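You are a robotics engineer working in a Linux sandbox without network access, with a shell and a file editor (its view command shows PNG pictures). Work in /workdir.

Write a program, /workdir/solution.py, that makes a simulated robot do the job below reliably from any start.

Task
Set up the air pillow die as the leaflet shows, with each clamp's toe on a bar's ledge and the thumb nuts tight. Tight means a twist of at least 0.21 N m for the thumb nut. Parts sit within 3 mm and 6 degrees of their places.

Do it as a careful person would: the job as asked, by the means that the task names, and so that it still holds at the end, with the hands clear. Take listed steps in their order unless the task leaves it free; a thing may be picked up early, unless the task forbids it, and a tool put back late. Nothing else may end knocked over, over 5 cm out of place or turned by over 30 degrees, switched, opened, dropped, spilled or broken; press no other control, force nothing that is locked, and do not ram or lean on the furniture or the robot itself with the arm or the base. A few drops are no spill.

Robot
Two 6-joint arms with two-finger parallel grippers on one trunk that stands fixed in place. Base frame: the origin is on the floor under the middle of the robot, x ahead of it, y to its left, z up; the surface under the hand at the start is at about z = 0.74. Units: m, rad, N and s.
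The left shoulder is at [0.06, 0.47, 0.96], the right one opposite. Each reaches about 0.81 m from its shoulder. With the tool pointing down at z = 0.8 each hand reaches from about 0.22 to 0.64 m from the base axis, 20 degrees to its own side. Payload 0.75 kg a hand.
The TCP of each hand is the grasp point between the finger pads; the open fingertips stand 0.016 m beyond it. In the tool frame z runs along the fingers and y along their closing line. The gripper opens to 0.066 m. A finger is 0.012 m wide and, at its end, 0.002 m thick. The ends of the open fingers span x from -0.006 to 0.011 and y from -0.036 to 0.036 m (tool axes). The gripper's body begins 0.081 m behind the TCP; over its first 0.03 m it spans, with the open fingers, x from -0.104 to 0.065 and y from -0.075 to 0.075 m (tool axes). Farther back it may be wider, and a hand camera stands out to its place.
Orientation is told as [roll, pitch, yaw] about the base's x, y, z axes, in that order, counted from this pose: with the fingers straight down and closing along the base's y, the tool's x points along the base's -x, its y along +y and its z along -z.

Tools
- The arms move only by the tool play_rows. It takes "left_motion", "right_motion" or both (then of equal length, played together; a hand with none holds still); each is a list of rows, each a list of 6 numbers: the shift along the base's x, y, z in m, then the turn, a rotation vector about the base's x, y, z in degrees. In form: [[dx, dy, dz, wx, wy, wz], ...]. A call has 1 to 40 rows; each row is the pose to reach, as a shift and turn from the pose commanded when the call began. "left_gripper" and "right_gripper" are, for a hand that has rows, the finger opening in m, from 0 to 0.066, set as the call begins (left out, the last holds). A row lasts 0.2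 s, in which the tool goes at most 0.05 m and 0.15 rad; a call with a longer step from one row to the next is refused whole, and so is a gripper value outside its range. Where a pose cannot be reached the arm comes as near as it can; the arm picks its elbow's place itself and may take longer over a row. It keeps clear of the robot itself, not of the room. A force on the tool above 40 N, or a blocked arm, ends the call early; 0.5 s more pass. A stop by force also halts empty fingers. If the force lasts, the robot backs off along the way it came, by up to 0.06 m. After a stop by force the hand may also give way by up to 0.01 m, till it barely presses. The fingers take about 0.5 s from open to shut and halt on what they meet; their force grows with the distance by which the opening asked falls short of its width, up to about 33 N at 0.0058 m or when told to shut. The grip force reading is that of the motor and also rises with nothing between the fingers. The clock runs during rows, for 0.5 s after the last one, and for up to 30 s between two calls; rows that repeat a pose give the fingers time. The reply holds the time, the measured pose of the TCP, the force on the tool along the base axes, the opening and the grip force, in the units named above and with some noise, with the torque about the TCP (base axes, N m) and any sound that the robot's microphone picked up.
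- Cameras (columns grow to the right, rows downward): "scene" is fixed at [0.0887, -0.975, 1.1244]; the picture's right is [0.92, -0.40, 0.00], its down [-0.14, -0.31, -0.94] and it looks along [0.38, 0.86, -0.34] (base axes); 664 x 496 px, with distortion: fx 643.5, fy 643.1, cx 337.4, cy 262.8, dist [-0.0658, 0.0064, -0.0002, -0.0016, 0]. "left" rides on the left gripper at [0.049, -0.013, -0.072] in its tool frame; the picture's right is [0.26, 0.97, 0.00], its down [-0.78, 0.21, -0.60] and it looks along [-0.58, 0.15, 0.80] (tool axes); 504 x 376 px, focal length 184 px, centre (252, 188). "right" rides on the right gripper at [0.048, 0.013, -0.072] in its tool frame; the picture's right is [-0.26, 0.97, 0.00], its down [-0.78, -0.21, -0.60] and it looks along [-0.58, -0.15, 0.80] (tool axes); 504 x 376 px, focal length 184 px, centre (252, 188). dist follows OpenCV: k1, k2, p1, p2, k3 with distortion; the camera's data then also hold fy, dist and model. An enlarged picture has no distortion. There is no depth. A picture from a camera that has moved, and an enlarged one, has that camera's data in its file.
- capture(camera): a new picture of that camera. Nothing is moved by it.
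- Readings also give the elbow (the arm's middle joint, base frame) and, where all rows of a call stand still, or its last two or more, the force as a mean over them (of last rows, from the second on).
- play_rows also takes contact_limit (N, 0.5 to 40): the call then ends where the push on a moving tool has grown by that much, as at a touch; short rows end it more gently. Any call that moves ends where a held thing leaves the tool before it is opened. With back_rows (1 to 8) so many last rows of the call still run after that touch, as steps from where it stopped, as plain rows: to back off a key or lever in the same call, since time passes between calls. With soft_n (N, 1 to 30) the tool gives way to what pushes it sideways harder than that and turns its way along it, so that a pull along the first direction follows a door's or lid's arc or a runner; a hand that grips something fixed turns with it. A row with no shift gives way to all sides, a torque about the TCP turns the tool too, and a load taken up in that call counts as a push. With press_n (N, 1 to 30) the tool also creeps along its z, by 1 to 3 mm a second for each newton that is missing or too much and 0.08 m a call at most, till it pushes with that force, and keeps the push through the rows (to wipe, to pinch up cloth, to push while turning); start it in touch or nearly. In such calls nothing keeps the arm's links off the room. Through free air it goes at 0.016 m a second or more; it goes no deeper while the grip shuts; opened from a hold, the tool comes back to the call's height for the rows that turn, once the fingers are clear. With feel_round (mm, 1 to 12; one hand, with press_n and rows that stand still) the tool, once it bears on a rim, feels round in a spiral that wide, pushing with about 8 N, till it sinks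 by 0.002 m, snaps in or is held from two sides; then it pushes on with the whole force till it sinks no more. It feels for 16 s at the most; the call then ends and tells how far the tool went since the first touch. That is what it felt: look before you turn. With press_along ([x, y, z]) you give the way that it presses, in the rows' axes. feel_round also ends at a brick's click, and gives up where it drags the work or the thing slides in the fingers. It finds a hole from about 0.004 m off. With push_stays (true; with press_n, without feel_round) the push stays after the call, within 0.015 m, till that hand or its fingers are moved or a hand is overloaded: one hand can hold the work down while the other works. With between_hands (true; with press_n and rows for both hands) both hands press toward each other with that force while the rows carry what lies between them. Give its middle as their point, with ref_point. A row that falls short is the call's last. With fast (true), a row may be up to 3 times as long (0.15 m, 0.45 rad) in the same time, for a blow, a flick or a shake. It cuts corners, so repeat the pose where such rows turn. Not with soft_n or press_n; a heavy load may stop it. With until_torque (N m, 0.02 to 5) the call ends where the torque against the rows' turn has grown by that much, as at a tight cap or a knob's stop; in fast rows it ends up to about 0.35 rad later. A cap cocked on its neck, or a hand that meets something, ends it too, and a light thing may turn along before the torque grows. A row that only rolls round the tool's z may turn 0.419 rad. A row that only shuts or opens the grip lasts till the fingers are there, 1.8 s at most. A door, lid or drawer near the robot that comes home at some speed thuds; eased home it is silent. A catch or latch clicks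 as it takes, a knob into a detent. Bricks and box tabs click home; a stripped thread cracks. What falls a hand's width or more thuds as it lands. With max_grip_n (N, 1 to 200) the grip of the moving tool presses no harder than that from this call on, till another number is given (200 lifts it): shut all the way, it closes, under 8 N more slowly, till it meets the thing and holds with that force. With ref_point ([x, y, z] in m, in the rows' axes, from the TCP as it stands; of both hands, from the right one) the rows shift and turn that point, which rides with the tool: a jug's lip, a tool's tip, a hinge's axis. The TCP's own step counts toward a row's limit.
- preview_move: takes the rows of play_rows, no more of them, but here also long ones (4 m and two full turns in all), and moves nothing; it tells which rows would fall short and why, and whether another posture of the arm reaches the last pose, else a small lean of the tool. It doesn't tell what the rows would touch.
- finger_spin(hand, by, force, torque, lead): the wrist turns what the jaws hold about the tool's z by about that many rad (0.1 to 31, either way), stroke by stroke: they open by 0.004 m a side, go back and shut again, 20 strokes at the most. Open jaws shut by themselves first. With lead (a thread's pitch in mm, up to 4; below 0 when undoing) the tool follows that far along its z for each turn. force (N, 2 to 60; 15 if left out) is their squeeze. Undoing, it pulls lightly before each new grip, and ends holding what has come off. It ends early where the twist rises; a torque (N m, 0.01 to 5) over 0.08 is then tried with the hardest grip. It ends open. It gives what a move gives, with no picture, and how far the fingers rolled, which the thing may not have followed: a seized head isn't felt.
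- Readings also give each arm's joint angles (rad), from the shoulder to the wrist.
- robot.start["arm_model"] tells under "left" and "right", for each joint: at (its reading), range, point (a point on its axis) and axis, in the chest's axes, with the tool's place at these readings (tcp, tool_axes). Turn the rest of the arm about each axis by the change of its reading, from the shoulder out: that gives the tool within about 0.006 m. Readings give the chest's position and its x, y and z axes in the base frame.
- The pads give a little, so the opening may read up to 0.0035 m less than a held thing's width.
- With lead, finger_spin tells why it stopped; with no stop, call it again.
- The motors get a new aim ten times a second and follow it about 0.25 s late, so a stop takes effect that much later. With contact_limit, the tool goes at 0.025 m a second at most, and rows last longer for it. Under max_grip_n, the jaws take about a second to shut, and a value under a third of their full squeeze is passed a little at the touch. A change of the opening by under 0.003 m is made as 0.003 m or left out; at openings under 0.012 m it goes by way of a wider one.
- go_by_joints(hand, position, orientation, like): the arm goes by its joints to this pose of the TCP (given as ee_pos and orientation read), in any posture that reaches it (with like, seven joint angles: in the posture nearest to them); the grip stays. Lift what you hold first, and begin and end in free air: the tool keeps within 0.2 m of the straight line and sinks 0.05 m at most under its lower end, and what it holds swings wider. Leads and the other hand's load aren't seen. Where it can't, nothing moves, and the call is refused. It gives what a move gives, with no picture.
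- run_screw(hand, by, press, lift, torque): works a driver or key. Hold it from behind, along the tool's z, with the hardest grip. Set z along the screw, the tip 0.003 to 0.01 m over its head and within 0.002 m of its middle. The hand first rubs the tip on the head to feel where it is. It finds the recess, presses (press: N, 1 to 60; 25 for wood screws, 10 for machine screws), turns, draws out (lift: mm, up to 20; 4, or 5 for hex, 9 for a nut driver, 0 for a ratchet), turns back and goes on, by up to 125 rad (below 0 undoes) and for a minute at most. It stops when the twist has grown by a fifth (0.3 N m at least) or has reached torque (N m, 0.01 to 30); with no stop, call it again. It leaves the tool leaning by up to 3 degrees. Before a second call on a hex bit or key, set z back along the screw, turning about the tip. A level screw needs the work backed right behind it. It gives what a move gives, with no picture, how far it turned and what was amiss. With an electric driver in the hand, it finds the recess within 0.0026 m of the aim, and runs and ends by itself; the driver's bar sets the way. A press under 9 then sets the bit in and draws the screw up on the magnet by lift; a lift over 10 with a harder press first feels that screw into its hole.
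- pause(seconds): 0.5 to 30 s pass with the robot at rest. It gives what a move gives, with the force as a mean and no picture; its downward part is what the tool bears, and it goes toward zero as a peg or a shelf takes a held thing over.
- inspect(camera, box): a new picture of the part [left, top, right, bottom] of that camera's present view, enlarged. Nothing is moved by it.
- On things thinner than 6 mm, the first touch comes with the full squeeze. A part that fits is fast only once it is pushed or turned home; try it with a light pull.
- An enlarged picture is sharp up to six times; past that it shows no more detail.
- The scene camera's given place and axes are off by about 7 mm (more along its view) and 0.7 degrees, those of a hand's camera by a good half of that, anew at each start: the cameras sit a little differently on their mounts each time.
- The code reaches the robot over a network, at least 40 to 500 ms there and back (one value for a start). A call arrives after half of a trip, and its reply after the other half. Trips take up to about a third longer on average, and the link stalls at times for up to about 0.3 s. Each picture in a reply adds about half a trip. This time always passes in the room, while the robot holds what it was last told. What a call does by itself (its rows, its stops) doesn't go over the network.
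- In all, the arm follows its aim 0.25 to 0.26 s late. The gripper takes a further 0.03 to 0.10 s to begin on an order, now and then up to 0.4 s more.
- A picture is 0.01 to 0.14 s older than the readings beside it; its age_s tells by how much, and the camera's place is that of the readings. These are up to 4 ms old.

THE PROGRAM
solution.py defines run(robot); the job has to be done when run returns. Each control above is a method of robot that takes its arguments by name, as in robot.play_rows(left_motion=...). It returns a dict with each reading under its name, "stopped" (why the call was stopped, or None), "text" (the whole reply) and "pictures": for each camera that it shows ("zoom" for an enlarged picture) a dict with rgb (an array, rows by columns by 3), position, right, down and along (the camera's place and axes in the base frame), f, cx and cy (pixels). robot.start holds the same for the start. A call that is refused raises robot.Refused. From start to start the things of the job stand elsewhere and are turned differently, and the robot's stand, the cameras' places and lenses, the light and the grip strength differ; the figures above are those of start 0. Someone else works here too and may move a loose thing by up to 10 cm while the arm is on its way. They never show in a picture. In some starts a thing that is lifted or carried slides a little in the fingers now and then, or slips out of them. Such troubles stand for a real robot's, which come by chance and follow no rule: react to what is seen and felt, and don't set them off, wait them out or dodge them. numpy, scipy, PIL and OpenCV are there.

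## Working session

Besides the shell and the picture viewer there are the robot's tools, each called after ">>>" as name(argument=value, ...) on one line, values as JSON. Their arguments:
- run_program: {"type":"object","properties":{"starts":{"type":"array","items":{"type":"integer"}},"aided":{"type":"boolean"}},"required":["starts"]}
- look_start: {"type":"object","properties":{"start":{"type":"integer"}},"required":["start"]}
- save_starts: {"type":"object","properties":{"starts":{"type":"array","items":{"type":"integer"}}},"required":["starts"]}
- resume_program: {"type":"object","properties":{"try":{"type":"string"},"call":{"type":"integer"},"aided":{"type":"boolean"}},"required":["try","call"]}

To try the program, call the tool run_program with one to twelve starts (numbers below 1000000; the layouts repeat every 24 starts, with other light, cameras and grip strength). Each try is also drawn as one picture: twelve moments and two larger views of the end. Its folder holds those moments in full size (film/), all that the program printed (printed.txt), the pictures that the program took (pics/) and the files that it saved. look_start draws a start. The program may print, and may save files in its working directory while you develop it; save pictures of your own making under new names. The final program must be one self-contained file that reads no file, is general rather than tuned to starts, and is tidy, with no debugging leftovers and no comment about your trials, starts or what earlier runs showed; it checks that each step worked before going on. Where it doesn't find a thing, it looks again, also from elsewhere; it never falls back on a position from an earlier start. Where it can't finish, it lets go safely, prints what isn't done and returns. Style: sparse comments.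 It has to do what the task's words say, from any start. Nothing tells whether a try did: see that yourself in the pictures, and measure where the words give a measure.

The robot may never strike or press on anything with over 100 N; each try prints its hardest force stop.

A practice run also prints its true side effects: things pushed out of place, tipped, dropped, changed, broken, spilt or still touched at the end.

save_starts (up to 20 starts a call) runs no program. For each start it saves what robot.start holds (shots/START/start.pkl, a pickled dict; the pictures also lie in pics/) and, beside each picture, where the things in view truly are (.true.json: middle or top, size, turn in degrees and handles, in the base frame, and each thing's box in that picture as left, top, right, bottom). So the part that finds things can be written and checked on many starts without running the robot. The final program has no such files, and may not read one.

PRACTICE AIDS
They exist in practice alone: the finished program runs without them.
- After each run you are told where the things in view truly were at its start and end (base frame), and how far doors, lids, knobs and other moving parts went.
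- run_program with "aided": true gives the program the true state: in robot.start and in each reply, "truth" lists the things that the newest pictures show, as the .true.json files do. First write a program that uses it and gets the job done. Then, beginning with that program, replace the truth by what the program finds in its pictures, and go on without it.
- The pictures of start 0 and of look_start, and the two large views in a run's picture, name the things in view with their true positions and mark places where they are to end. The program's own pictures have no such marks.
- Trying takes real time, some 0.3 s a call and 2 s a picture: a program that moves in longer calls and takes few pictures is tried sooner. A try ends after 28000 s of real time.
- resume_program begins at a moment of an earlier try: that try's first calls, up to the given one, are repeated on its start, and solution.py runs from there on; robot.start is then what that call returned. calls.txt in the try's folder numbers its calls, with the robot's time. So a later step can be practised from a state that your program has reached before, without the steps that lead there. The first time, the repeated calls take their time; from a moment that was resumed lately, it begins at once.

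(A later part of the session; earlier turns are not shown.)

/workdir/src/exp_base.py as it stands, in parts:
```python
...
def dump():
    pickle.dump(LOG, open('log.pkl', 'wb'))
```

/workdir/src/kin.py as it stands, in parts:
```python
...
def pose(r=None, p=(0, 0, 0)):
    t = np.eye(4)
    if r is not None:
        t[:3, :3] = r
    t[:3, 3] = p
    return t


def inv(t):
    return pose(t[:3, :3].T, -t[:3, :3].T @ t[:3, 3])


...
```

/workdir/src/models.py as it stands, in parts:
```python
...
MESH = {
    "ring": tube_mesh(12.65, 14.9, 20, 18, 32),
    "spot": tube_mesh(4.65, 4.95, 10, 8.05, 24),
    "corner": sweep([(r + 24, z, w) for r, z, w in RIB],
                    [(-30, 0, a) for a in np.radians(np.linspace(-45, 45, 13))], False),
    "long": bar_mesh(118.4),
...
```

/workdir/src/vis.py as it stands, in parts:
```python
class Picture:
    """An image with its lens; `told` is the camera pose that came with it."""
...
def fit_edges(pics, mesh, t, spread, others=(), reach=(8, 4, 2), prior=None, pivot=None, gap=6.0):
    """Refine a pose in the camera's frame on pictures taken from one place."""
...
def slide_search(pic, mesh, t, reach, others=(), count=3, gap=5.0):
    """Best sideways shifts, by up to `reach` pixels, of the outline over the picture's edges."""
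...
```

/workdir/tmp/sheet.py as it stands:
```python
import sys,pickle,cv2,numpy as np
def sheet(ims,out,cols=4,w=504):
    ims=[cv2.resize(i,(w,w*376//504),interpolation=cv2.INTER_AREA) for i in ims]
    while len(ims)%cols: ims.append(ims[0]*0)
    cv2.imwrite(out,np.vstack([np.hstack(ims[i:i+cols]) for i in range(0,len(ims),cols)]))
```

```bash
cd /workdir; cat > tmp/t.py <<'E'
exec(open('tmp/lib.py').read())
m=MESH['plate']; out={}
for s in range(40):
    d=pickle.load(open(f'shots/{s}/start.pkl','rb'))
    pic=Picture(d['pictures']['scene']); c=[]
    for x in (.42,.5,.58):
        for y in (-.1,0,.1):
            c+=slide_search(pic,m,inv(pic.told)@pose(None,[x,y,.756]),50,count=1)
    c.sort(key=lambda a:-a[0])
    f=max((fit_edges([pic],m,t,[.05]*3+[.015,.015,.05],reach=(8,5,3,2)) for _,t in c[:4]),key=lambda f:f.score)
    W=pic.told@f.t
    # slide along the ray fan so that the plate is at its height
    r=W[:3,3]-pic.told[:3,3]; dist=np.linalg.norm(r); h=pic.told[2,3]-.756
    p=pic.told[:2,3]+r[:2]/np.linalg.norm(r[:2])*math.sqrt(dist**2-h*h)
    out[s]=(p[0],p[1],math.atan2(W[1,0],W[0,0]))
    dd=lambda dx,dy:[round(math.hypot(p[0]+dx-.06,p[1]+dy-sy),3) for sy in(.47,-.47)]
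    print(s,'%.2f'%f.score,p*1e3,'yaw %.1f'%math.degrees(out[s][2]),'far stud',dd(.102,0),'pins',dd(0,-.012),'L',dd(0,.132),'R',dd(0,-.132),'near',dd(-.102,0))
pickle.dump(out,open('tmp/plates.pkl','wb'))
E
python3 tmp/t.py
```

```text
0 0.83 [470.29 -75.08] yaw -0.7 far stud [0.748, 0.647] pins [0.692, 0.561] L [0.582, 0.668] R [0.792, 0.487] near [0.626, 0.501]
1 0.79 [427.9   97.18] yaw -0.4 far stud [0.6, 0.737] pins [0.532, 0.666] L [0.44, 0.79] R [0.625, 0.57] near [0.458, 0.626]
2 0.71 [505.11   3.7 ] yaw -0.4 far stud [0.719, 0.724] pins [0.653, 0.641] L [0.557, 0.752] R [0.746, 0.561] near [0.579, 0.585]
3 0.76 [515.29 -47.58] yaw -0.3 far stud [0.761, 0.699] pins [0.698, 0.613] L [0.597, 0.717] R [0.793, 0.54] near [0.627, 0.551]
4 0.79 [ 412.65 -101.61] yaw -0.5 far stud [0.73, 0.585] pins [0.682, 0.501] L [0.564, 0.612] R [0.787, 0.425] near [0.624, 0.446]
5 0.75 [508.13  58.06] yaw -1.1 far stud [0.687, 0.763] pins [0.617, 0.683] L [0.528, 0.798] R [0.705, 0.598] near [0.538, 0.631]
6 0.76 [521.84  95.14] yaw 0.1 far stud [0.677, 0.798] pins [0.602, 0.721] L [0.522, 0.836] R [0.686, 0.633] near [0.52, 0.67]
7 0.81 [477.45 -42.23] yaw 0.3 far stud [0.73, 0.673] pins [0.67, 0.589] L [0.565, 0.698] R [0.768, 0.512] near [0.602, 0.532]
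8 0.78 [463.6   44.89] yaw -0.2 far stud [0.661, 0.722] pins [0.595, 0.645] L [0.499, 0.762] R [0.688, 0.556] near [0.521, 0.597]
9 0.73 [571.4  47.4] yaw -0.2 far stud [0.745, 0.802] pins [0.671, 0.719] L [0.588, 0.827] R [0.754, 0.64] near [0.588, 0.66]
10 0.85 [473.41   3.35] yaw -0.2 far stud [0.695, 0.7] pins [0.632, 0.619] L [0.532, 0.733] R [0.728, 0.536] near [0.561, 0.567]
11 0.76 [418.63 103.59] yaw -0.1 far stud [0.589, 0.736] pins [0.521, 0.666] L [0.428, 0.792] R [0.614, 0.569] near [0.447, 0.628]
12 0.78 [527.65 -70.51] yaw 0.1 far stud [0.785, 0.696] pins [0.724, 0.607] L [0.621, 0.708] R [0.819, 0.539] near [0.653, 0.542]
13 0.73 [514.71  -1.31] yaw -0.1 far stud [0.729, 0.728] pins [0.664, 0.644] L [0.567, 0.753] R [0.755, 0.566] near [0.589, 0.587]
14 0.79 [ 471.16 -106.53] yaw -0.3 far stud [0.772, 0.629] pins [0.718, 0.541] L [0.606, 0.644] R [0.819, 0.472] near [0.654, 0.477]
15 0.74 [458.96  17.82] yaw -0.4 far stud [0.675, 0.699] pins [0.612, 0.621] L [0.512, 0.737] R [0.707, 0.535] near [0.541, 0.571]
16 0.70 [475.42  56.36] yaw 0.2 far stud [0.662, 0.738] pins [0.595, 0.661] L [0.502, 0.778] R [0.686, 0.573] near [0.519, 0.613]
17 0.82 [567.51 -42.07] yaw 0.1 far stud [0.796, 0.745] pins [0.73, 0.656] L [0.634, 0.756] R [0.82, 0.587] near [0.653, 0.59]
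18 0.81 [ 419.24 -115.34] yaw 0.1 far stud [0.745, 0.582] pins [0.697, 0.496] L [0.578, 0.605] R [0.802, 0.423] near [0.639, 0.438]
19 0.80 [414.71  47.64] yaw -0.1 far stud [0.622, 0.69] pins [0.561, 0.618] L [0.458, 0.74] R [0.658, 0.524] near [0.492, 0.576]
20 0.86 [536.02  -3.52] yaw -0.6 far stud [0.747, 0.743] pins [0.68, 0.658] L [0.586, 0.765] R [0.77, 0.582] near [0.603, 0.598]
21 0.84 [469.1  -69.71] yaw -0.3 far stud [0.743, 0.649] pins [0.687, 0.564] L [0.578, 0.671] R [0.786, 0.489] near [0.621, 0.505]
22 0.75 [515.22 -43.14] yaw -0.0 far stud [0.757, 0.702] pins [0.695, 0.616] L [0.594, 0.721] R [0.79, 0.542] near [0.623, 0.554]
23 0.87 [ 416.17 -102.41] yaw 0.3 far stud [0.733, 0.587] pins [0.684, 0.503] L [0.566, 0.614] R [0.789, 0.427] near [0.626, 0.447]
24 0.69 [476.66 -52.16] yaw -0.3 far stud [0.736, 0.666] pins [0.677, 0.582] L [0.571, 0.69] R [0.776, 0.505] near [0.61, 0.523]
25 0.82 [412.6  103.22] yaw 0.5 far stud [0.584, 0.732] pins [0.517, 0.663] L [0.424, 0.788] R [0.611, 0.565] near [0.444, 0.626]
26 0.82 [536.37   6.19] yaw 0.5 far stud [0.741, 0.749] pins [0.673, 0.665] L [0.581, 0.773] R [0.763, 0.588] near [0.596, 0.606]
27 0.74 [508.9  -38.73] yaw -0.2 far stud [0.75, 0.7] pins [0.688, 0.614] L [0.586, 0.72] R [0.782, 0.54] near [0.616, 0.553]
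28 0.78 [ 429.04 -116.62] yaw -0.5 far stud [0.752, 0.589] pins [0.703, 0.503] L [0.586, 0.61] R [0.808, 0.43] near [0.645, 0.443]
29 0.77 [507.46  68.71] yaw 0.7 far stud [0.68, 0.769] pins [0.609, 0.691] L [0.522, 0.806] R [0.696, 0.605] near [0.53, 0.64]
30 0.81 [535.69  99.21] yaw -0.7 far stud [0.686, 0.811] pins [0.611, 0.733] L [0.532, 0.847] R [0.692, 0.646] near [0.526, 0.681]
31 0.79 [470.11 -44.28] yaw -0.1 far stud [0.726, 0.666] pins [0.667, 0.583] L [0.561, 0.692] R [0.765, 0.504] near [0.6, 0.526]
32 0.76 [484.9   50.23] yaw 1.0 far stud [0.674, 0.74] pins [0.606, 0.662] L [0.513, 0.778] R [0.696, 0.576] near [0.53, 0.612]
33 0.76 [553.41  53.18] yaw -1.0 far stud [0.727, 0.793] pins [0.654, 0.71] L [0.57, 0.82] R [0.738, 0.63] near [0.572, 0.653]
34 0.76 [469.78   1.72] yaw -0.4 far stud [0.694, 0.696] pins [0.631, 0.616] L [0.53, 0.73] R [0.727, 0.532] near [0.56, 0.563]
35 0.75 [432.02  87.96] yaw 0.4 far stud [0.609, 0.732] pins [0.542, 0.661] L [0.448, 0.784] R [0.635, 0.566] near [0.468, 0.62]
36 0.84 [518.52 -55.61] yaw -0.3 far stud [0.768, 0.697] pins [0.707, 0.61] L [0.604, 0.713] R [0.802, 0.539] near [0.635, 0.547]
37 0.73 [494.14   3.66] yaw 0.6 far stud [0.711, 0.715] pins [0.646, 0.634] L [0.548, 0.745] R [0.739, 0.552] near [0.573, 0.579]
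38 0.73 [482.29 -85.61] yaw 1.0 far stud [0.764, 0.65] pins [0.707, 0.563] L [0.598, 0.667] R [0.807, 0.492] near [0.641, 0.5]
39 0.81 [460.37  -1.96] yaw -0.3 far stud [0.689, 0.687] pins [0.628, 0.607] L [0.525, 0.721] R [0.725, 0.523] near [0.558, 0.555]
```

```bash
cd /workdir; ls -la . src tmp runs; wc -l src/*.py
```

```text
.:
total 44
drwxr-xr-x  8 agent agent 4096 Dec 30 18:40 .
drwxr-xr-x 22 root  root  4096 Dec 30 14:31 ..
drwxr-xr-x  2 agent agent 4096 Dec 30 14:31 pics
drwxr-xr-x  8 agent agent 4096 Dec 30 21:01 runs
drwxr-xr-x 42 agent agent 4096 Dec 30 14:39 shots
-rw-r--r--  1 agent agent 8825 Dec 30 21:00 solution.py
drwxr-xr-x  2 agent agent 4096 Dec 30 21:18 src
drwxr-xr-x  3 agent agent 4096 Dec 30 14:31 start0
drwxr-xr-x  2 agent agent 4096 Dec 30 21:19 tmp

runs:
total 32
drwxr-xr-x 8 agent agent 4096 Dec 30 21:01 .
drwxr-xr-x 8 agent agent 4096 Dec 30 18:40 ..
drwxr-xr-x 4 agent agent 4096 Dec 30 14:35 002_start0
drwxr-xr-x 4 agent agent 4096 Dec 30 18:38 004_start0
drwxr-xr-x 4 agent agent 4096 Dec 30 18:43 005_start0
drwxr-xr-x 4 agent agent 4096 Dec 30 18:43 005_start24
drwxr-xr-x 4 agent agent 4096 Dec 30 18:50 006_start0
drwxr-xr-x 4 agent agent 4096 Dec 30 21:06 007_start0

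src:
total 44
drwxr-xr-x 2 agent agent  4096 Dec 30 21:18 .
drwxr-xr-x 8 agent agent  4096 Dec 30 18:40 ..
-rw-r--r-- 1 agent agent   845 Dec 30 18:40 e1.py
-rw-r--r-- 1 agent agent  3230 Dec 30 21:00 e2.py
-rw-r--r-- 1 agent agent  2018 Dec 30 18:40 exp_base.py
-rw-r--r-- 1 agent agent  3577 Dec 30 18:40 kin.py
-rw-r--r-- 1 agent agent  2753 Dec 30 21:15 mesh.py
-rw-r--r-- 1 agent agent  2549 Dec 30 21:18 models.py
-rw-r--r-- 1 agent agent 10033 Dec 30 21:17 vis.py

tmp:
total 234196
drwxr-xr-x 2 agent agent      4096 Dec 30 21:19 .
drwxr-xr-x 8 agent agent      4096 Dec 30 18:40 ..
-rw-r--r-- 1 agent agent   1795655 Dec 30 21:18 a.png
-rw-r--r-- 1 agent agent   2130935 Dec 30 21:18 b.png
-rw-r--r-- 1 agent agent      1973 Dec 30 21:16 ba.py
-rw-r--r-- 1 agent agent   2839005 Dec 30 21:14 c.png
-rw-r--r-- 1 agent agent   1842443 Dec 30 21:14 d.png
-rw-r--r-- 1 agent agent    146599 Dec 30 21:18 err.pkl
-rw-r--r-- 1 agent agent       611 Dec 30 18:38 k.py
-rw-r--r-- 1 agent agent      1204 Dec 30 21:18 lib.py
-rw-r--r-- 1 agent agent   3366074 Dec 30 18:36 m0.png
-rw-r--r-- 1 agent agent   3377763 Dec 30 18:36 m1.png
-rw-r--r-- 1 agent agent      3181 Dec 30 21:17 models0.py
-rw-r--r-- 1 agent agent      1141 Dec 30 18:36 mont.py
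-rw-r--r-- 1 agent agent 221142501 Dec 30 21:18 parts_init.pkl
-rw-r--r-- 1 agent agent      5490 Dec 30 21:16 plate_ba.pkl
-rw-r--r-- 1 agent agent      8318 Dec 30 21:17 plate_ba2.pkl
-rw-r--r-- 1 agent agent      8352 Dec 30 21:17 plate_ba3.pkl
-rw-r--r-- 1 agent agent      2390 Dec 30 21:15 plate_init.pkl
-rw-r--r-- 1 agent agent      2142 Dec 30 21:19 plates.pkl
-rw-r--r-- 1 agent agent       285 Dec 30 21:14 sheet.py
-rw-r--r-- 1 agent agent      1027 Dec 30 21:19 t.py
-rw-r--r-- 1 agent agent       497 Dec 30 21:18 t2.py
-rw-r--r-- 1 agent agent   3070574 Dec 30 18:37 top.png
-rw-r--r-- 1 agent agent      1253 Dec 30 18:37 top.py
   19 src/e1.py
   52 src/e2.py
   42 src/exp_base.py
  114 src/kin.py
   64 src/mesh.py
   55 src/models.py
  208 src/vis.py
  554 total
```

```bash
cd /workdir; cat src/kin.py src/mesh.py src/models.py
```

```text
import math
import numpy as np
from scipy.spatial.transform import Rotation

UP = np.array([0.0, 0.0, 1.0])
TOOL_DOWN = np.diag([-1.0, 1.0, -1.0])


def rot(v):
    v = np.asarray(v, float)
    a = math.sqrt(v @ v)
    if a < 1e-12:
        return np.eye(3)
    k = np.array([[0, -v[2], v[1]], [v[2], 0, -v[0]], [-v[1], v[0], 0]]) / a
    return np.eye(3) + math.sin(a) * k + (1 - math.cos(a)) * k @ k


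def rotvec(r):
    return Rotation.from_matrix(r).as_rotvec()


def rx(a):
    c, s = math.cos(a), math.sin(a)
    return np.array([[1, 0, 0], [0, c, -s], [0, s, c]])


def ry(a):
    c, s = math.cos(a), math.sin(a)
    return np.array([[c, 0, s], [0, 1, 0], [-s, 0, c]])


def rz(a):
    c, s = math.cos(a), math.sin(a)
    return np.array([[c, -s, 0], [s, c, 0], [0, 0, 1]])


def pose(r=None, p=(0, 0, 0)):
    t = np.eye(4)
    if r is not None:
        t[:3, :3] = r
    t[:3, 3] = p
    return t


def inv(t):
    return pose(t[:3, :3].T, -t[:3, :3].T @ t[:3, 3])


def apply(t, pts):
    return np.asarray(pts) @ t[:3, :3].T + t[:3, 3]


def wrap(a):
    return (a + math.pi) % (2 * math.pi) - math.pi


class Chain:
    """Closed-form kinematics of one arm; the left arm mirrors the right one."""

    def __init__(self, model, chest):
        pts = np.array(model["point"])
        self.side = 1.0 if model["axis"][0][2] > 0 else -1.0
        self.shoulder = pts[1] + chest
        self.upper = np.linalg.norm(pts[3] - pts[1])
        self.fore = np.linalg.norm(pts[5] - pts[3])
        self.hand = np.linalg.norm(model["tcp"] - pts[5])
        arm = pts[3] - pts[1]
        self.bend = math.atan2(math.hypot(*arm[:2]), arm[2]) - model["at"][1]
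        self.limits = np.delete(np.array(model["range"]), 2, 0)
        self.sign = np.array([self.side, 1, 1, self.side, 1, self.side])

    def wrist(self, q):
        a, b = q[1] + self.bend, q[1] + q[2]
        out = self.upper * math.sin(a) + self.fore * math.sin(b)
        up = self.upper * math.cos(a) + self.fore * math.cos(b)
        return self.shoulder + rz(q[0] * self.side) @ [out, 0, up]

    def fk(self, q):
        s = q * self.sign
        r = rz(s[0]) @ ry(s[1] + s[2]) @ rz(s[3]) @ ry(s[4]) @ rz(s[5])
        return pose(r, self.wrist(q) + self.hand * r[:, 2])

    def stretch(self, t):
        return np.linalg.norm(t[:3, 3] - self.hand * t[:3, 2] - self.shoulder)

    def ik(self, t):
        w = t[:3, 3] - self.hand * t[:3, 2] - self.shoulder
        d = np.linalg.norm(w)
        c = (d * d - self.upper ** 2 - self.fore ** 2) / (2 * self.upper * self.fore)
        e = math.acos(min(1.0, max(-1.0, c)))
        a = math.atan2(math.hypot(w[0], w[1]), w[2])
        a -= math.atan2(self.fore * math.sin(e), self.upper + self.fore * math.cos(e))
        az = math.atan2(w[1], w[0])
        m = (rz(az) @ ry(a + e)).T @ t[:3, :3]
        return self.sign * np.array([az, a - self.bend, e + self.bend, math.atan2(m[1, 2], m[0, 2]),
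                                     math.acos(min(1.0, max(-1.0, m[2, 2]))), math.atan2(m[2, 1], -m[2, 0])])

    def jacobian(self, q):
        t = self.fk(q)
        cols = []
        for i in range(6):
            u = self.fk(q + 1e-5 * np.eye(6)[i])
            m = u[:3, :3] @ t[:3, :3].T
            cols.append(np.r_[u[:3, 3] - t[:3, 3], m[2, 1], m[0, 2], m[1, 0]] / 1e-5)
        return np.array(cols).T


def read_pose(reply, hand):
    a, b, c = reply[hand + "_orientation"]
    return pose(rz(c) @ ry(b) @ rx(a) @ TOOL_DOWN, reply[hand + "_ee_pos"])


def angles(r):
    return [float(a) for a in Rotation.from_matrix(r @ TOOL_DOWN).as_euler("xyz")]


class Mesh:
    """Flat faces with their edges; a smooth edge shows only where it is an outline."""

    def __init__(self, verts, faces, sharp):
        self.verts, self.faces, self.sharp = np.asarray(verts, float), faces, sharp
        self.tris = np.array([(f[0], f[i], f[i + 1]) for f in faces for i in range(1, len(f) - 1)])
        v = self.verts
        normals = np.array([np.cross(v[list(f)], np.roll(v[list(f)], -1, 0)).sum(0) for f in faces])
        self.normals = normals / (np.linalg.norm(normals, axis=1, keepdims=True) + 1e-18)
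        self.anchors = v[[f[0] for f in faces]]
        sides = {}
        for k, f in enumerate(faces):
            for a, b in zip(f, f[1:] + f[:1]):
                sides.setdefault((min(a, b), max(a, b)), []).append(k)
        self.edges = np.array(list(sides))
        self.sides = np.array([(s[0], s[-1]) for s in sides.values()])
        self.weight = np.array([sharp.get(e, 0.0) for e in sides])
        self.centre = (v.min(0) + v.max(0)) / 2
        self.radius = np.linalg.norm(v - self.centre, axis=1).max()

    def moved(self, t):
        return Mesh(apply(t, self.verts), self.faces, self.sharp)


def join(meshes):
    verts, faces, sharp, n = [], [], {}, 0
    for m in meshes:
        verts.append(m.verts)
        faces += [tuple(i + n for i in f) for f in m.faces]
        sharp.update({(a + n, b + n): w for (a, b), w in m.sharp.items()})
        n += len(m.verts)
    return Mesh(np.vstack(verts), faces, sharp)


def sweep(profile, path, loop, solid=True):
    """Sweep (offset, height, crease weight) along (x, y, heading of the offset), anticlockwise."""
    n, m = len(profile), len(path)
    verts = [(x + r * math.cos(a), y + r * math.sin(a), z) for x, y, a in path for r, z, _ in profile]
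    faces, sharp = [], {}
    for j in range(m if loop else m - 1):
        a, b = j * n, (j + 1) % m * n
        for i in range(n):
            k = (i + 1) % n
            if solid or k:
                faces.append((a + i, b + i, b + k, a + k))
            sharp[min(a, b) + i, max(a, b) + i] = profile[i][2]
    if not loop:
        faces += [tuple(range(n)), tuple((m - 1) * n + (n - i) % n for i in range(n))]
        for a in (0, (m - 1) * n):
            for i in range(n):
                sharp[a + min(i, (i + 1) % n), a + max(i, (i + 1) % n)] = 1.0
    return Mesh(np.array(verts) / 1000, faces, sharp)


def lathe(profile, x=0.0, y=0.0, n=32, solid=True):
    grow = 1 + math.pi ** 2 / (3 * n * n)
    return sweep([(r * grow, z, w) for r, z, w in profile],
                 [(x, y, 2 * math.pi * i / n) for i in range(n)], True, solid)


def block(x0, x1, y0, y1, z0, z1):
    return sweep([(x0, z0, 1), (x1, z0, 1), (x1, z1, 1), (x0, z1, 1)], [(0, y0, 0), (0, y1, 0)], False)


RIB = [(12, 5.7, 0.4), (12, 23.8, 0.3), (8, 32, 1), (4, 32, 1), (0, 23.8, 0.3), (0, 0, 1), (18, 0, 1), (18, 5.7, 1)]


def bar_mesh(length):
    return sweep([(r - 6, z, w) for r, z, w in RIB], [(0, -length / 2, 0), (0, length / 2, 0)], False)


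def tube_mesh(foot_bore, bore, outer, top, n):
    return lathe([(foot_bore, 10, 0), (foot_bore, 0, 0.5), (outer, 0, 1), (outer, 17.2, 0), (top, 26, 1),
                  (bore, 26, 1), (bore, 13, 0)], n=n)


def clamp_mesh():
    body = sweep([(-34, 0, 1), (14, 0, 1), (14, 9.9, 1), (-21.7, 9.9, 0), (-34, 4, 1)],
                 [(0, -11.9, 0), (0, 11.9, 0)], False)
    return join([body, lathe([(5, 9.95, -1), (4.7, 9.95, 1.5)], n=20, solid=False),
                 lathe([(4.7, -0.05, 1.5), (5, -0.05, -1)], n=20, solid=False)])


def peg_mesh(radius, height, x, y, n=16):
    return lathe([(radius, 0, 1), (radius, height - 1.1, 0), (radius - 1.1, height, 0), (0.01, height, -1)],
                 x, y, n, False)


def plate_mesh():
    ring = [(sx * 30, sy * 60.1, (k + i / 8) * math.pi / 2)
            for k, (sx, sy) in enumerate(((1, 1), (-1, 1), (-1, -1), (1, -1))) for i in range(9)]
    groove = sweep([(54, 0, -1), (43.4, 0, 0), (42.65, -1.2, 1), (42.65, -6, -1), (23.15, -6, -1),
                    (23.15, -1.2, 1), (22.4, 0, 0), (12, 0, -1)], ring, True, False)
    slab = block(-125, 125, -155, 155, -16, 0)
    slab = Mesh(slab.verts, slab.faces, {e: 1.0 if slab.verts[list(e), 2].min() == 0 else 0.3 for e in slab.sharp})
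    pieces = [slab, groove, peg_mesh(11.92, 7, 0, 39.95, 28), peg_mesh(3.92, 9, 0, -12.1), peg_mesh(3.92, 9, 0, -50)]
    for k, s in enumerate((102, 132, 102, 132)):
        fences = [block(s + 4.1, s + 15.9, y, y + 2.8, 0, 3.8) for y in (12.7, -15.5)]
        pieces.append(join([peg_mesh(3.9, 15.9, s, 0), *fences]).moved(pose(rz(k * math.pi / 2))))
    mesh = join(pieces)
    mesh.tris = mesh.tris[len(slab.tris):]
    return mesh


# Each part stands on its frame's origin; x points to the ledge of an electrode and the heel of a clamp.
MESH = {
    "ring": tube_mesh(12.65, 14.9, 20, 18, 32),
    "spot": tube_mesh(4.65, 4.95, 10, 8.05, 24),
    "corner": sweep([(r + 24, z, w) for r, z, w in RIB],
                    [(-30, 0, a) for a in np.radians(np.linspace(-45, 45, 13))], False),
    "long": bar_mesh(118.4),
    "short": bar_mesh(58.4),
    "clamp": clamp_mesh(),
    "nut": lathe([(4.33, 0, 0.3), (10, 0, -1), (10, 3, -1), (13.8, 3, -1), (13.8, 13.3, -1), (13.45, 14, 1),
                  (4.33, 14, 1.5)]),
    "plate": plate_mesh(),
}
```

```bash
cd /workdir; cat src/vis.py src/exp_base.py tmp/lib.py
```

```text
class Picture:
    """An image with its lens; `told` is the camera pose that came with it."""

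    def __init__(self, shot):
        rgb = np.ascontiguousarray(shot["rgb"])
        self.f, self.c = shot["f"], np.array([shot["cx"], shot["cy"]]) - 0.5
        if "dist" in shot:
            k = np.array([[self.f, 0, self.c[0]], [0, shot["fy"], self.c[1]], [0, 0, 1]])
            rgb = cv2.undistort(rgb, k, np.array(shot["dist"]), None, k * [[1, 1, 1], [1, self.f / k[1, 1], 1], [1, 1, 1]])
        self.rgb = rgb
        self.size = np.array(rgb.shape[1::-1])
        axes = np.array([shot["right"], shot["down"], shot["along"]]).T
        self.told = pose(Rotation.from_matrix(axes).as_matrix(), shot["position"])
        self.tone = cv2.GaussianBlur(rgb.astype(np.float32), (0, 0), 0.6)
        self.hidden = np.zeros(rgb.shape[:2], np.uint8)

    def project(self, pts):
        return pts[..., :2] / np.maximum(pts[..., 2:], 1e-4) * self.f + self.c

    def rays(self, uv):
        uv = (np.asarray(uv, float) - self.c) / self.f
        return np.concatenate([uv, np.ones(uv.shape[:-1] + (1,))], -1)

    def shows(self, uv, margin=2):
        ok = ((uv >= margin) & (uv <= self.size - 1 - margin)).all(-1)
        ij = np.clip(np.round(uv), 0, self.size - 1).astype(int)
        return ok & (self.hidden[ij[..., 1], ij[..., 0]] == 0)


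def sample(image, uv):
    flat = uv.reshape(-1, 2).astype(np.float32)
    pad = np.zeros((-len(flat) % 512, 2), np.float32)
    out = cv2.remap(image, np.vstack([flat, pad]).reshape(-1, 512, 2), None, cv2.INTER_LINEAR,
                    borderMode=cv2.BORDER_REPLICATE)
    return out.reshape((-1,) + image.shape[2:])[:len(flat)].reshape(uv.shape[:-1] + image.shape[2:])


def covered(pts, mesh, t, slack=0.0004):
    """Which camera-frame points lie behind the mesh at pose t."""
    out = np.zeros(len(pts), bool)
    centre = apply(t, mesh.centre)
    dist = np.linalg.norm(pts, axis=1)
    near = np.linalg.norm(np.cross(pts, centre), axis=1) < mesh.radius * dist
    if near.any():
        a, b, c = apply(t, mesh.verts)[mesh.tris].transpose(1, 0, 2)
        rows = np.stack([np.cross(b, c), np.cross(c, a), np.cross(a, b)])
        det = (a * rows[0]).sum(1)
        front = det < -1e-13
        lam = (rows[:, front] / det[front, None]).astype(np.float32) @ pts[near].T.astype(np.float32)
        out[near] = ((lam.min(0) > -1e-5) & (lam.sum(0) > 1 + slack / dist[near])).any(0)
    return out


class Outline:
    """Points along the visible edges of a mesh, in its own frame; poses are in the camera's frame."""

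    def __init__(self, pic, mesh, t, others=(), gap=6.0, clip=True):
        eye = inv(t)[:3, 3]
        front = (((eye - mesh.anchors) * mesh.normals).sum(1) > 0)[mesh.sides]
        weight = np.where(front[:, 0] != front[:, 1], np.maximum(mesh.weight, 0.8) * (mesh.weight >= 0),
                          np.maximum(mesh.weight, 0) * front[:, 0])
        ids = np.flatnonzero(weight)
        ends = apply(t, mesh.verts[mesh.edges[ids]])
        ends[..., 2] = np.maximum(ends[..., 2], 0.03)
        uv = pic.project(ends)
        marks = np.r_[0, np.cumsum(np.minimum(np.linalg.norm(uv[:, 1] - uv[:, 0], axis=1), 1500))]
        at = np.arange(gap / 2, marks[-1], gap)
        k = np.searchsorted(marks, at) - 1
        self.edge, self.frac = ids[k], ((at - marks[k]) / (marks[k + 1] - marks[k]))[:, None]
        a, b = mesh.verts[mesh.edges[self.edge]].transpose(1, 0, 2)
        self.pts = a + (b - a) * self.frac
        self.along = (b - a) / np.linalg.norm(b - a, axis=1, keepdims=True)
        self.weight = weight[self.edge]
        cam = apply(t, self.pts)
        keep = cam[:, 2] > 0.02
        if clip:
            keep &= pic.shows(pic.project(cam))
        for other, where in [(mesh, t), *others]:
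            keep[keep] = ~covered(cam[keep], other, where)
        self.keep(keep)

    def keep(self, mask):
        for name in ("edge", "frac", "pts", "along", "weight"):
            setattr(self, name, getattr(self, name)[mask])

    def image(self, pic, t):
        uv = pic.project(apply(t, self.pts))
        d = pic.project(apply(t, self.pts + 1e-4 * self.along)) - uv
        d /= np.linalg.norm(d, axis=1, keepdims=True) + 1e-12
        return uv, np.stack([-d[:, 1], d[:, 0]], 1)


def edge_peaks(pic, uv, normal, reach, count=4):
    """Offsets and strengths (0 to 1) of the clearest image edges along each normal."""
    steps = np.arange(-math.ceil(reach) - 2, math.ceil(reach) + 3, dtype=float)
    line = uv[:, None] + steps[:, None] * normal[:, None]
    side = np.stack([normal[:, 1], -normal[:, 0]], 1)[:, None] * 1.5
    strip = [sample(pic.tone, line + k * side) for k in (-1, 0, 1)]
    mean = sum(strip) / 3
    slope = np.linalg.norm(mean[:, 2:] - mean[:, :-2], axis=2) / 2
    skew = np.linalg.norm(strip[2] - strip[0], axis=2)[:, 2:-2] / 3
    left, mid, right = slope[:, :-2], slope[:, 1:-1], slope[:, 2:]
    power = np.maximum(mid - 1.5 * skew, 0) ** 2
    power = power / (power + (2.0 + 0.028 * mean[:, 2:-2].mean(2)) ** 2) * ((mid >= left) & (mid > right)) * pic.shows(line[:, 2:-2], 0)
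    offset = steps[2:-2] + 0.5 * (left - right) / np.minimum(left - 2 * mid + right, -1e-6)
    best = np.argsort(-power, axis=1)[:, :count]
    return np.take_along_axis(offset, best, 1).clip(-99, 99), np.take_along_axis(power, best, 1)


def assign(miss, offset, power, sigma):
    """Soft choice among each point's candidate edges: residual, weight and support."""
    r = miss[:, None] - offset
    like = power * np.exp(-0.5 * (r / sigma) ** 2)
    total = like.sum(1)
    return (like * r).sum(1) / (total + 1e-9), total / (total + 0.15), like.max(1)


def nudge(t, step, pivot):
    """Shift and turn a pose along its own axes, about a point of its own."""
    r = rot(step[3:])
    return t @ pose(r, step[:3] + pivot - r @ pivot)


def apart(t, ref, pivot):
    d = inv(ref) @ t
    return np.r_[apply(d, pivot) - pivot, rotvec(d[:3, :3])]


class Fit:
    def __init__(self, t, score=0.0, count=0, info=None):
        self.t, self.score, self.count, self.info = t, score, count, info


def fit_edges(pics, mesh, t, spread, others=(), reach=(8, 4, 2), prior=None, pivot=None, gap=6.0):
    """Refine a pose in the camera's frame on pictures taken from one place."""
    pivot = mesh.centre if pivot is None else pivot
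    prior = t if prior is None else prior
    stiff = np.diag(1 / np.asarray(spread, float) ** 2)
    result = Fit(t)
    for r in reach:
        sets = []
        for pic in pics:
            o = Outline(pic, mesh, t, others, gap)
            if len(o.pts):
                uv, normal = o.image(pic, t)
                sets.append((pic, o, uv, normal, *edge_peaks(pic, uv, normal, r)))
        count = sum(len(s[1].pts) for s in sets)
        if count < 8:
            return Fit(t)
        for sigma in np.maximum(np.array([0.5, 0.5, 0.4, 0.3, 0.25]) * r, 0.7):
            info, grad, support = np.zeros((6, 6)), np.zeros(6), 0.0
            for pic, o, uv, normal, offset, power in sets:
                cam = apply(t, o.pts)
                res, w, like = assign(((pic.project(cam) - uv) * normal).sum(1), offset, power, sigma)
                z = cam[:, 2:]
                g = np.c_[normal, -(normal * cam[:, :2]).sum(1, keepdims=True) / z] * pic.f / z @ t[:3, :3]
                jac = np.c_[g, np.cross(o.pts - pivot, g)]
                w = w * o.weight / (2.5 * sigma ** 2)
                info += jac.T @ (jac * w[:, None])
                grad += jac.T @ (w * res)
                support += (like * o.weight).sum()
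            t = nudge(t, -np.linalg.solve(info + stiff, grad + stiff @ apart(t, prior, pivot)), pivot)
        result = Fit(t, support / sum(s[1].weight.sum() for s in sets), count, info)
    return result


def slide_search(pic, mesh, t, reach, others=(), count=3, gap=5.0):
    """Best sideways shifts, by up to `reach` pixels, of the outline over the picture's edges."""
    o = Outline(pic, mesh, t, others, gap, clip=False)
    uv, normal = o.image(pic, t)
    keep = ((uv > -reach) & (uv < pic.size + reach)).all(1)
    if keep.sum() < 8:
        return []
    pick = np.flatnonzero(keep)[::keep.sum() // 250 + 1]
    uv, normal, weight = np.round(uv[pick] / 2).astype(int), normal[pick], o.weight[pick]
    n = int(reach / 2) + 1
    maps, seen = (np.pad(a, [(0, 0)] * (a.ndim - 2) + [(2 * n + 1,) * 2] * 2) for a in edge_maps(pic))
    bins = np.round(np.arctan2(normal[:, 1], normal[:, 0]) / math.pi * len(maps)).astype(int) % len(maps)
    total, room = np.zeros((2, 2 * n + 1, 2 * n + 1), np.float32)
    for (u, v), b, w in zip(uv + n + 1, bins, weight):
        total += w * maps[b, v:v + 2 * n + 1, u:u + 2 * n + 1]
        room += w * seen[v:v + 2 * n + 1, u:u + 2 * n + 1]
    score = total / (room + 0.15 * weight.sum())
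    peaks = np.argwhere(score >= cv2.dilate(score, np.ones((5, 5))))
    peaks = peaks[np.argsort(-score[tuple(peaks.T)])[:count]]
    centre = apply(t, o.pts[pick]).mean(0)
    out = []
    for v, u in peaks:
        ray = pic.rays(pic.project(centre) + 2 * np.array([u - n, v - n]))
        out.append((float(score[v, u]), pose(None, ray * centre[2] - centre) @ t))
    return out


def edge_maps(pic, bins=12):
    """Half-size maps of edge strength for each direction, and of what the picture shows."""
    if not hasattr(pic, "maps"):
        gx, gy = (cv2.Sobel(np.sqrt(pic.tone + 6) * 16, cv2.CV_32F, *d, scale=0.125) for d in ((1, 0), (0, 1)))
        xx, yy, xy = (cv2.GaussianBlur((a * b).sum(2), (0, 0), 0.8) for a, b in ((gx, gx), (gy, gy), (gx, gy)))
        power = np.hypot(xx - yy, 2 * xy)
        heading = np.arctan2(2 * xy, xx - yy)
        seen = (pic.hidden == 0).astype(np.float32)
        power = seen * power / (power + 15 + 0.5 * cv2.GaussianBlur(power, (0, 0), 2.5))
        maps = [cv2.dilate(power * np.exp(4 * (np.cos(heading - 2 * math.pi * b / bins) - 1)), np.ones((2, 2)))
                for b in range(bins)]
        pic.maps = np.array([m[::2, ::2] for m in maps]), seen[::2, ::2]
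    return pic.maps

import pickle, time
LOG = []
class A:
    def __init__(s, robot, hand):
        s.r, s.h = robot, hand
        s.c = Chain(robot.start['arm_model'][hand], np.array([0, 0, .96]))
        s.cmd = None
        s.last = robot.start
    def log(s, kind, r, **k):
        s.last = r
        LOG.append(dict(kind=kind, hand=s.h, cmd=s.cmd.copy(), r={a: b for a, b in r.items() if a != 'text'}, **k))
        return r
    def go(s, T):
        r = s.r.go_by_joints(hand=s.h, position=T[:3, 3].tolist(), orientation=angles(T[:3, :3]))
        s.cmd = T.copy()
        return s.log('go', r)
    def move(s, T, hold=0, step=0.03, astep=0.1, **k):
        d = T[:3, 3] - s.cmd[:3, 3]; w = rotvec(T[:3, :3] @ s.cmd[:3, :3].T)
        n = max(1, int(math.ceil(max(np.linalg.norm(d) / step, np.linalg.norm(w) / astep))))
        rows = [np.r_[d * i / n, np.degrees(w) * i / n].tolist() for i in range(1, n + 1)]
        rows += [rows[-1]] * hold
        if 'grip' in k: k[s.h + '_gripper'] = k.pop('grip')
        r = s.r.play_rows(**{s.h + '_motion': rows}, **k)
        s.cmd = T.copy()
        if r['stopped']: print('STOP', r['stopped'])
        return s.log('move', r)
    def pause(s, t):
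        return s.log('pause', s.r.pause(seconds=t))
    def pic(s, tag, box=None, cam=None):
        cam = cam or s.h
        r = s.r.capture(camera=cam) if box is None else s.r.inspect(camera=cam, box=[int(b) for b in box])
        p = list(r['pictures'].values())[0]
        LOG.append(dict(kind='pic', tag=tag, hand=s.h, cam=cam, box=box, pic=p, r={a: b for a, b in s.last.items() if a != 'text'}, cmd=None if s.cmd is None else s.cmd.copy()))
        return p
def tool(p, yaw, tilt=0, az=0):
    return pose(rot(np.array([math.sin(az), -math.cos(az), 0]) * tilt) @ rz(yaw) @ TOOL_DOWN, p)
def proj(p, X):
    c = np.array([p['right'], p['down'], p['along']]) @ (np.array(X) - p['position'])
    return np.array([c[0] / c[2] * p['f'] + p['cx'], c[1] / c[2] * p['f'] + p['cy']])
def dump():
    pickle.dump(LOG, open('log.pkl', 'wb'))
import pickle,cv2,sys,time,json,glob
sys.path.insert(0,'/workdir/tmp')
for f in ('src/kin.py','src/mesh.py','src/vis.py','src/models.py','tmp/models0.py'): exec(compile(open('/workdir/'+f).read(),f,'exec'))
from sheet import sheet
np.set_printoptions(precision=2,suppress=True,linewidth=200)
def draw(pic,items,scale=1,label=None):
    im=cv2.resize(pic.rgb[:,:,::-1],None,fx=scale,fy=scale,interpolation=cv2.INTER_CUBIC)
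    for k,(mesh,t) in enumerate(items):
        o=Outline(pic,mesh,t,[x for j,x in enumerate(items) if j!=k],gap=3/scale)
        if len(o.pts):
            for u,v in (o.image(pic,t)[0]+.5)*scale-.5:
                im[int(round(v)),int(round(u))]=[(0,0,255),(255,255,0),(255,0,255),(0,255,0)][k%4]
    if label is not None: cv2.putText(im,str(label),(5,20),0,.6,(0,255,255),2)
    return im
def dark_mask(pic):
    m=(cv2.GaussianBlur(pic.rgb,(0,0),1).max(2)<42).astype('u1')
    m=cv2.morphologyEx(m,cv2.MORPH_OPEN,np.ones((5,5)))
    n,lab,st,_=cv2.connectedComponentsWithStats(m)
    out=np.zeros_like(m)
    for i in range(1,n):
        x,y,w,h,a=st[i]
        if (x==0 or x+w==m.shape[1] or y+h==m.shape[0]) and a>300: out[lab==i]=1
    return cv2.dilate(out,np.ones((7,7)))
```

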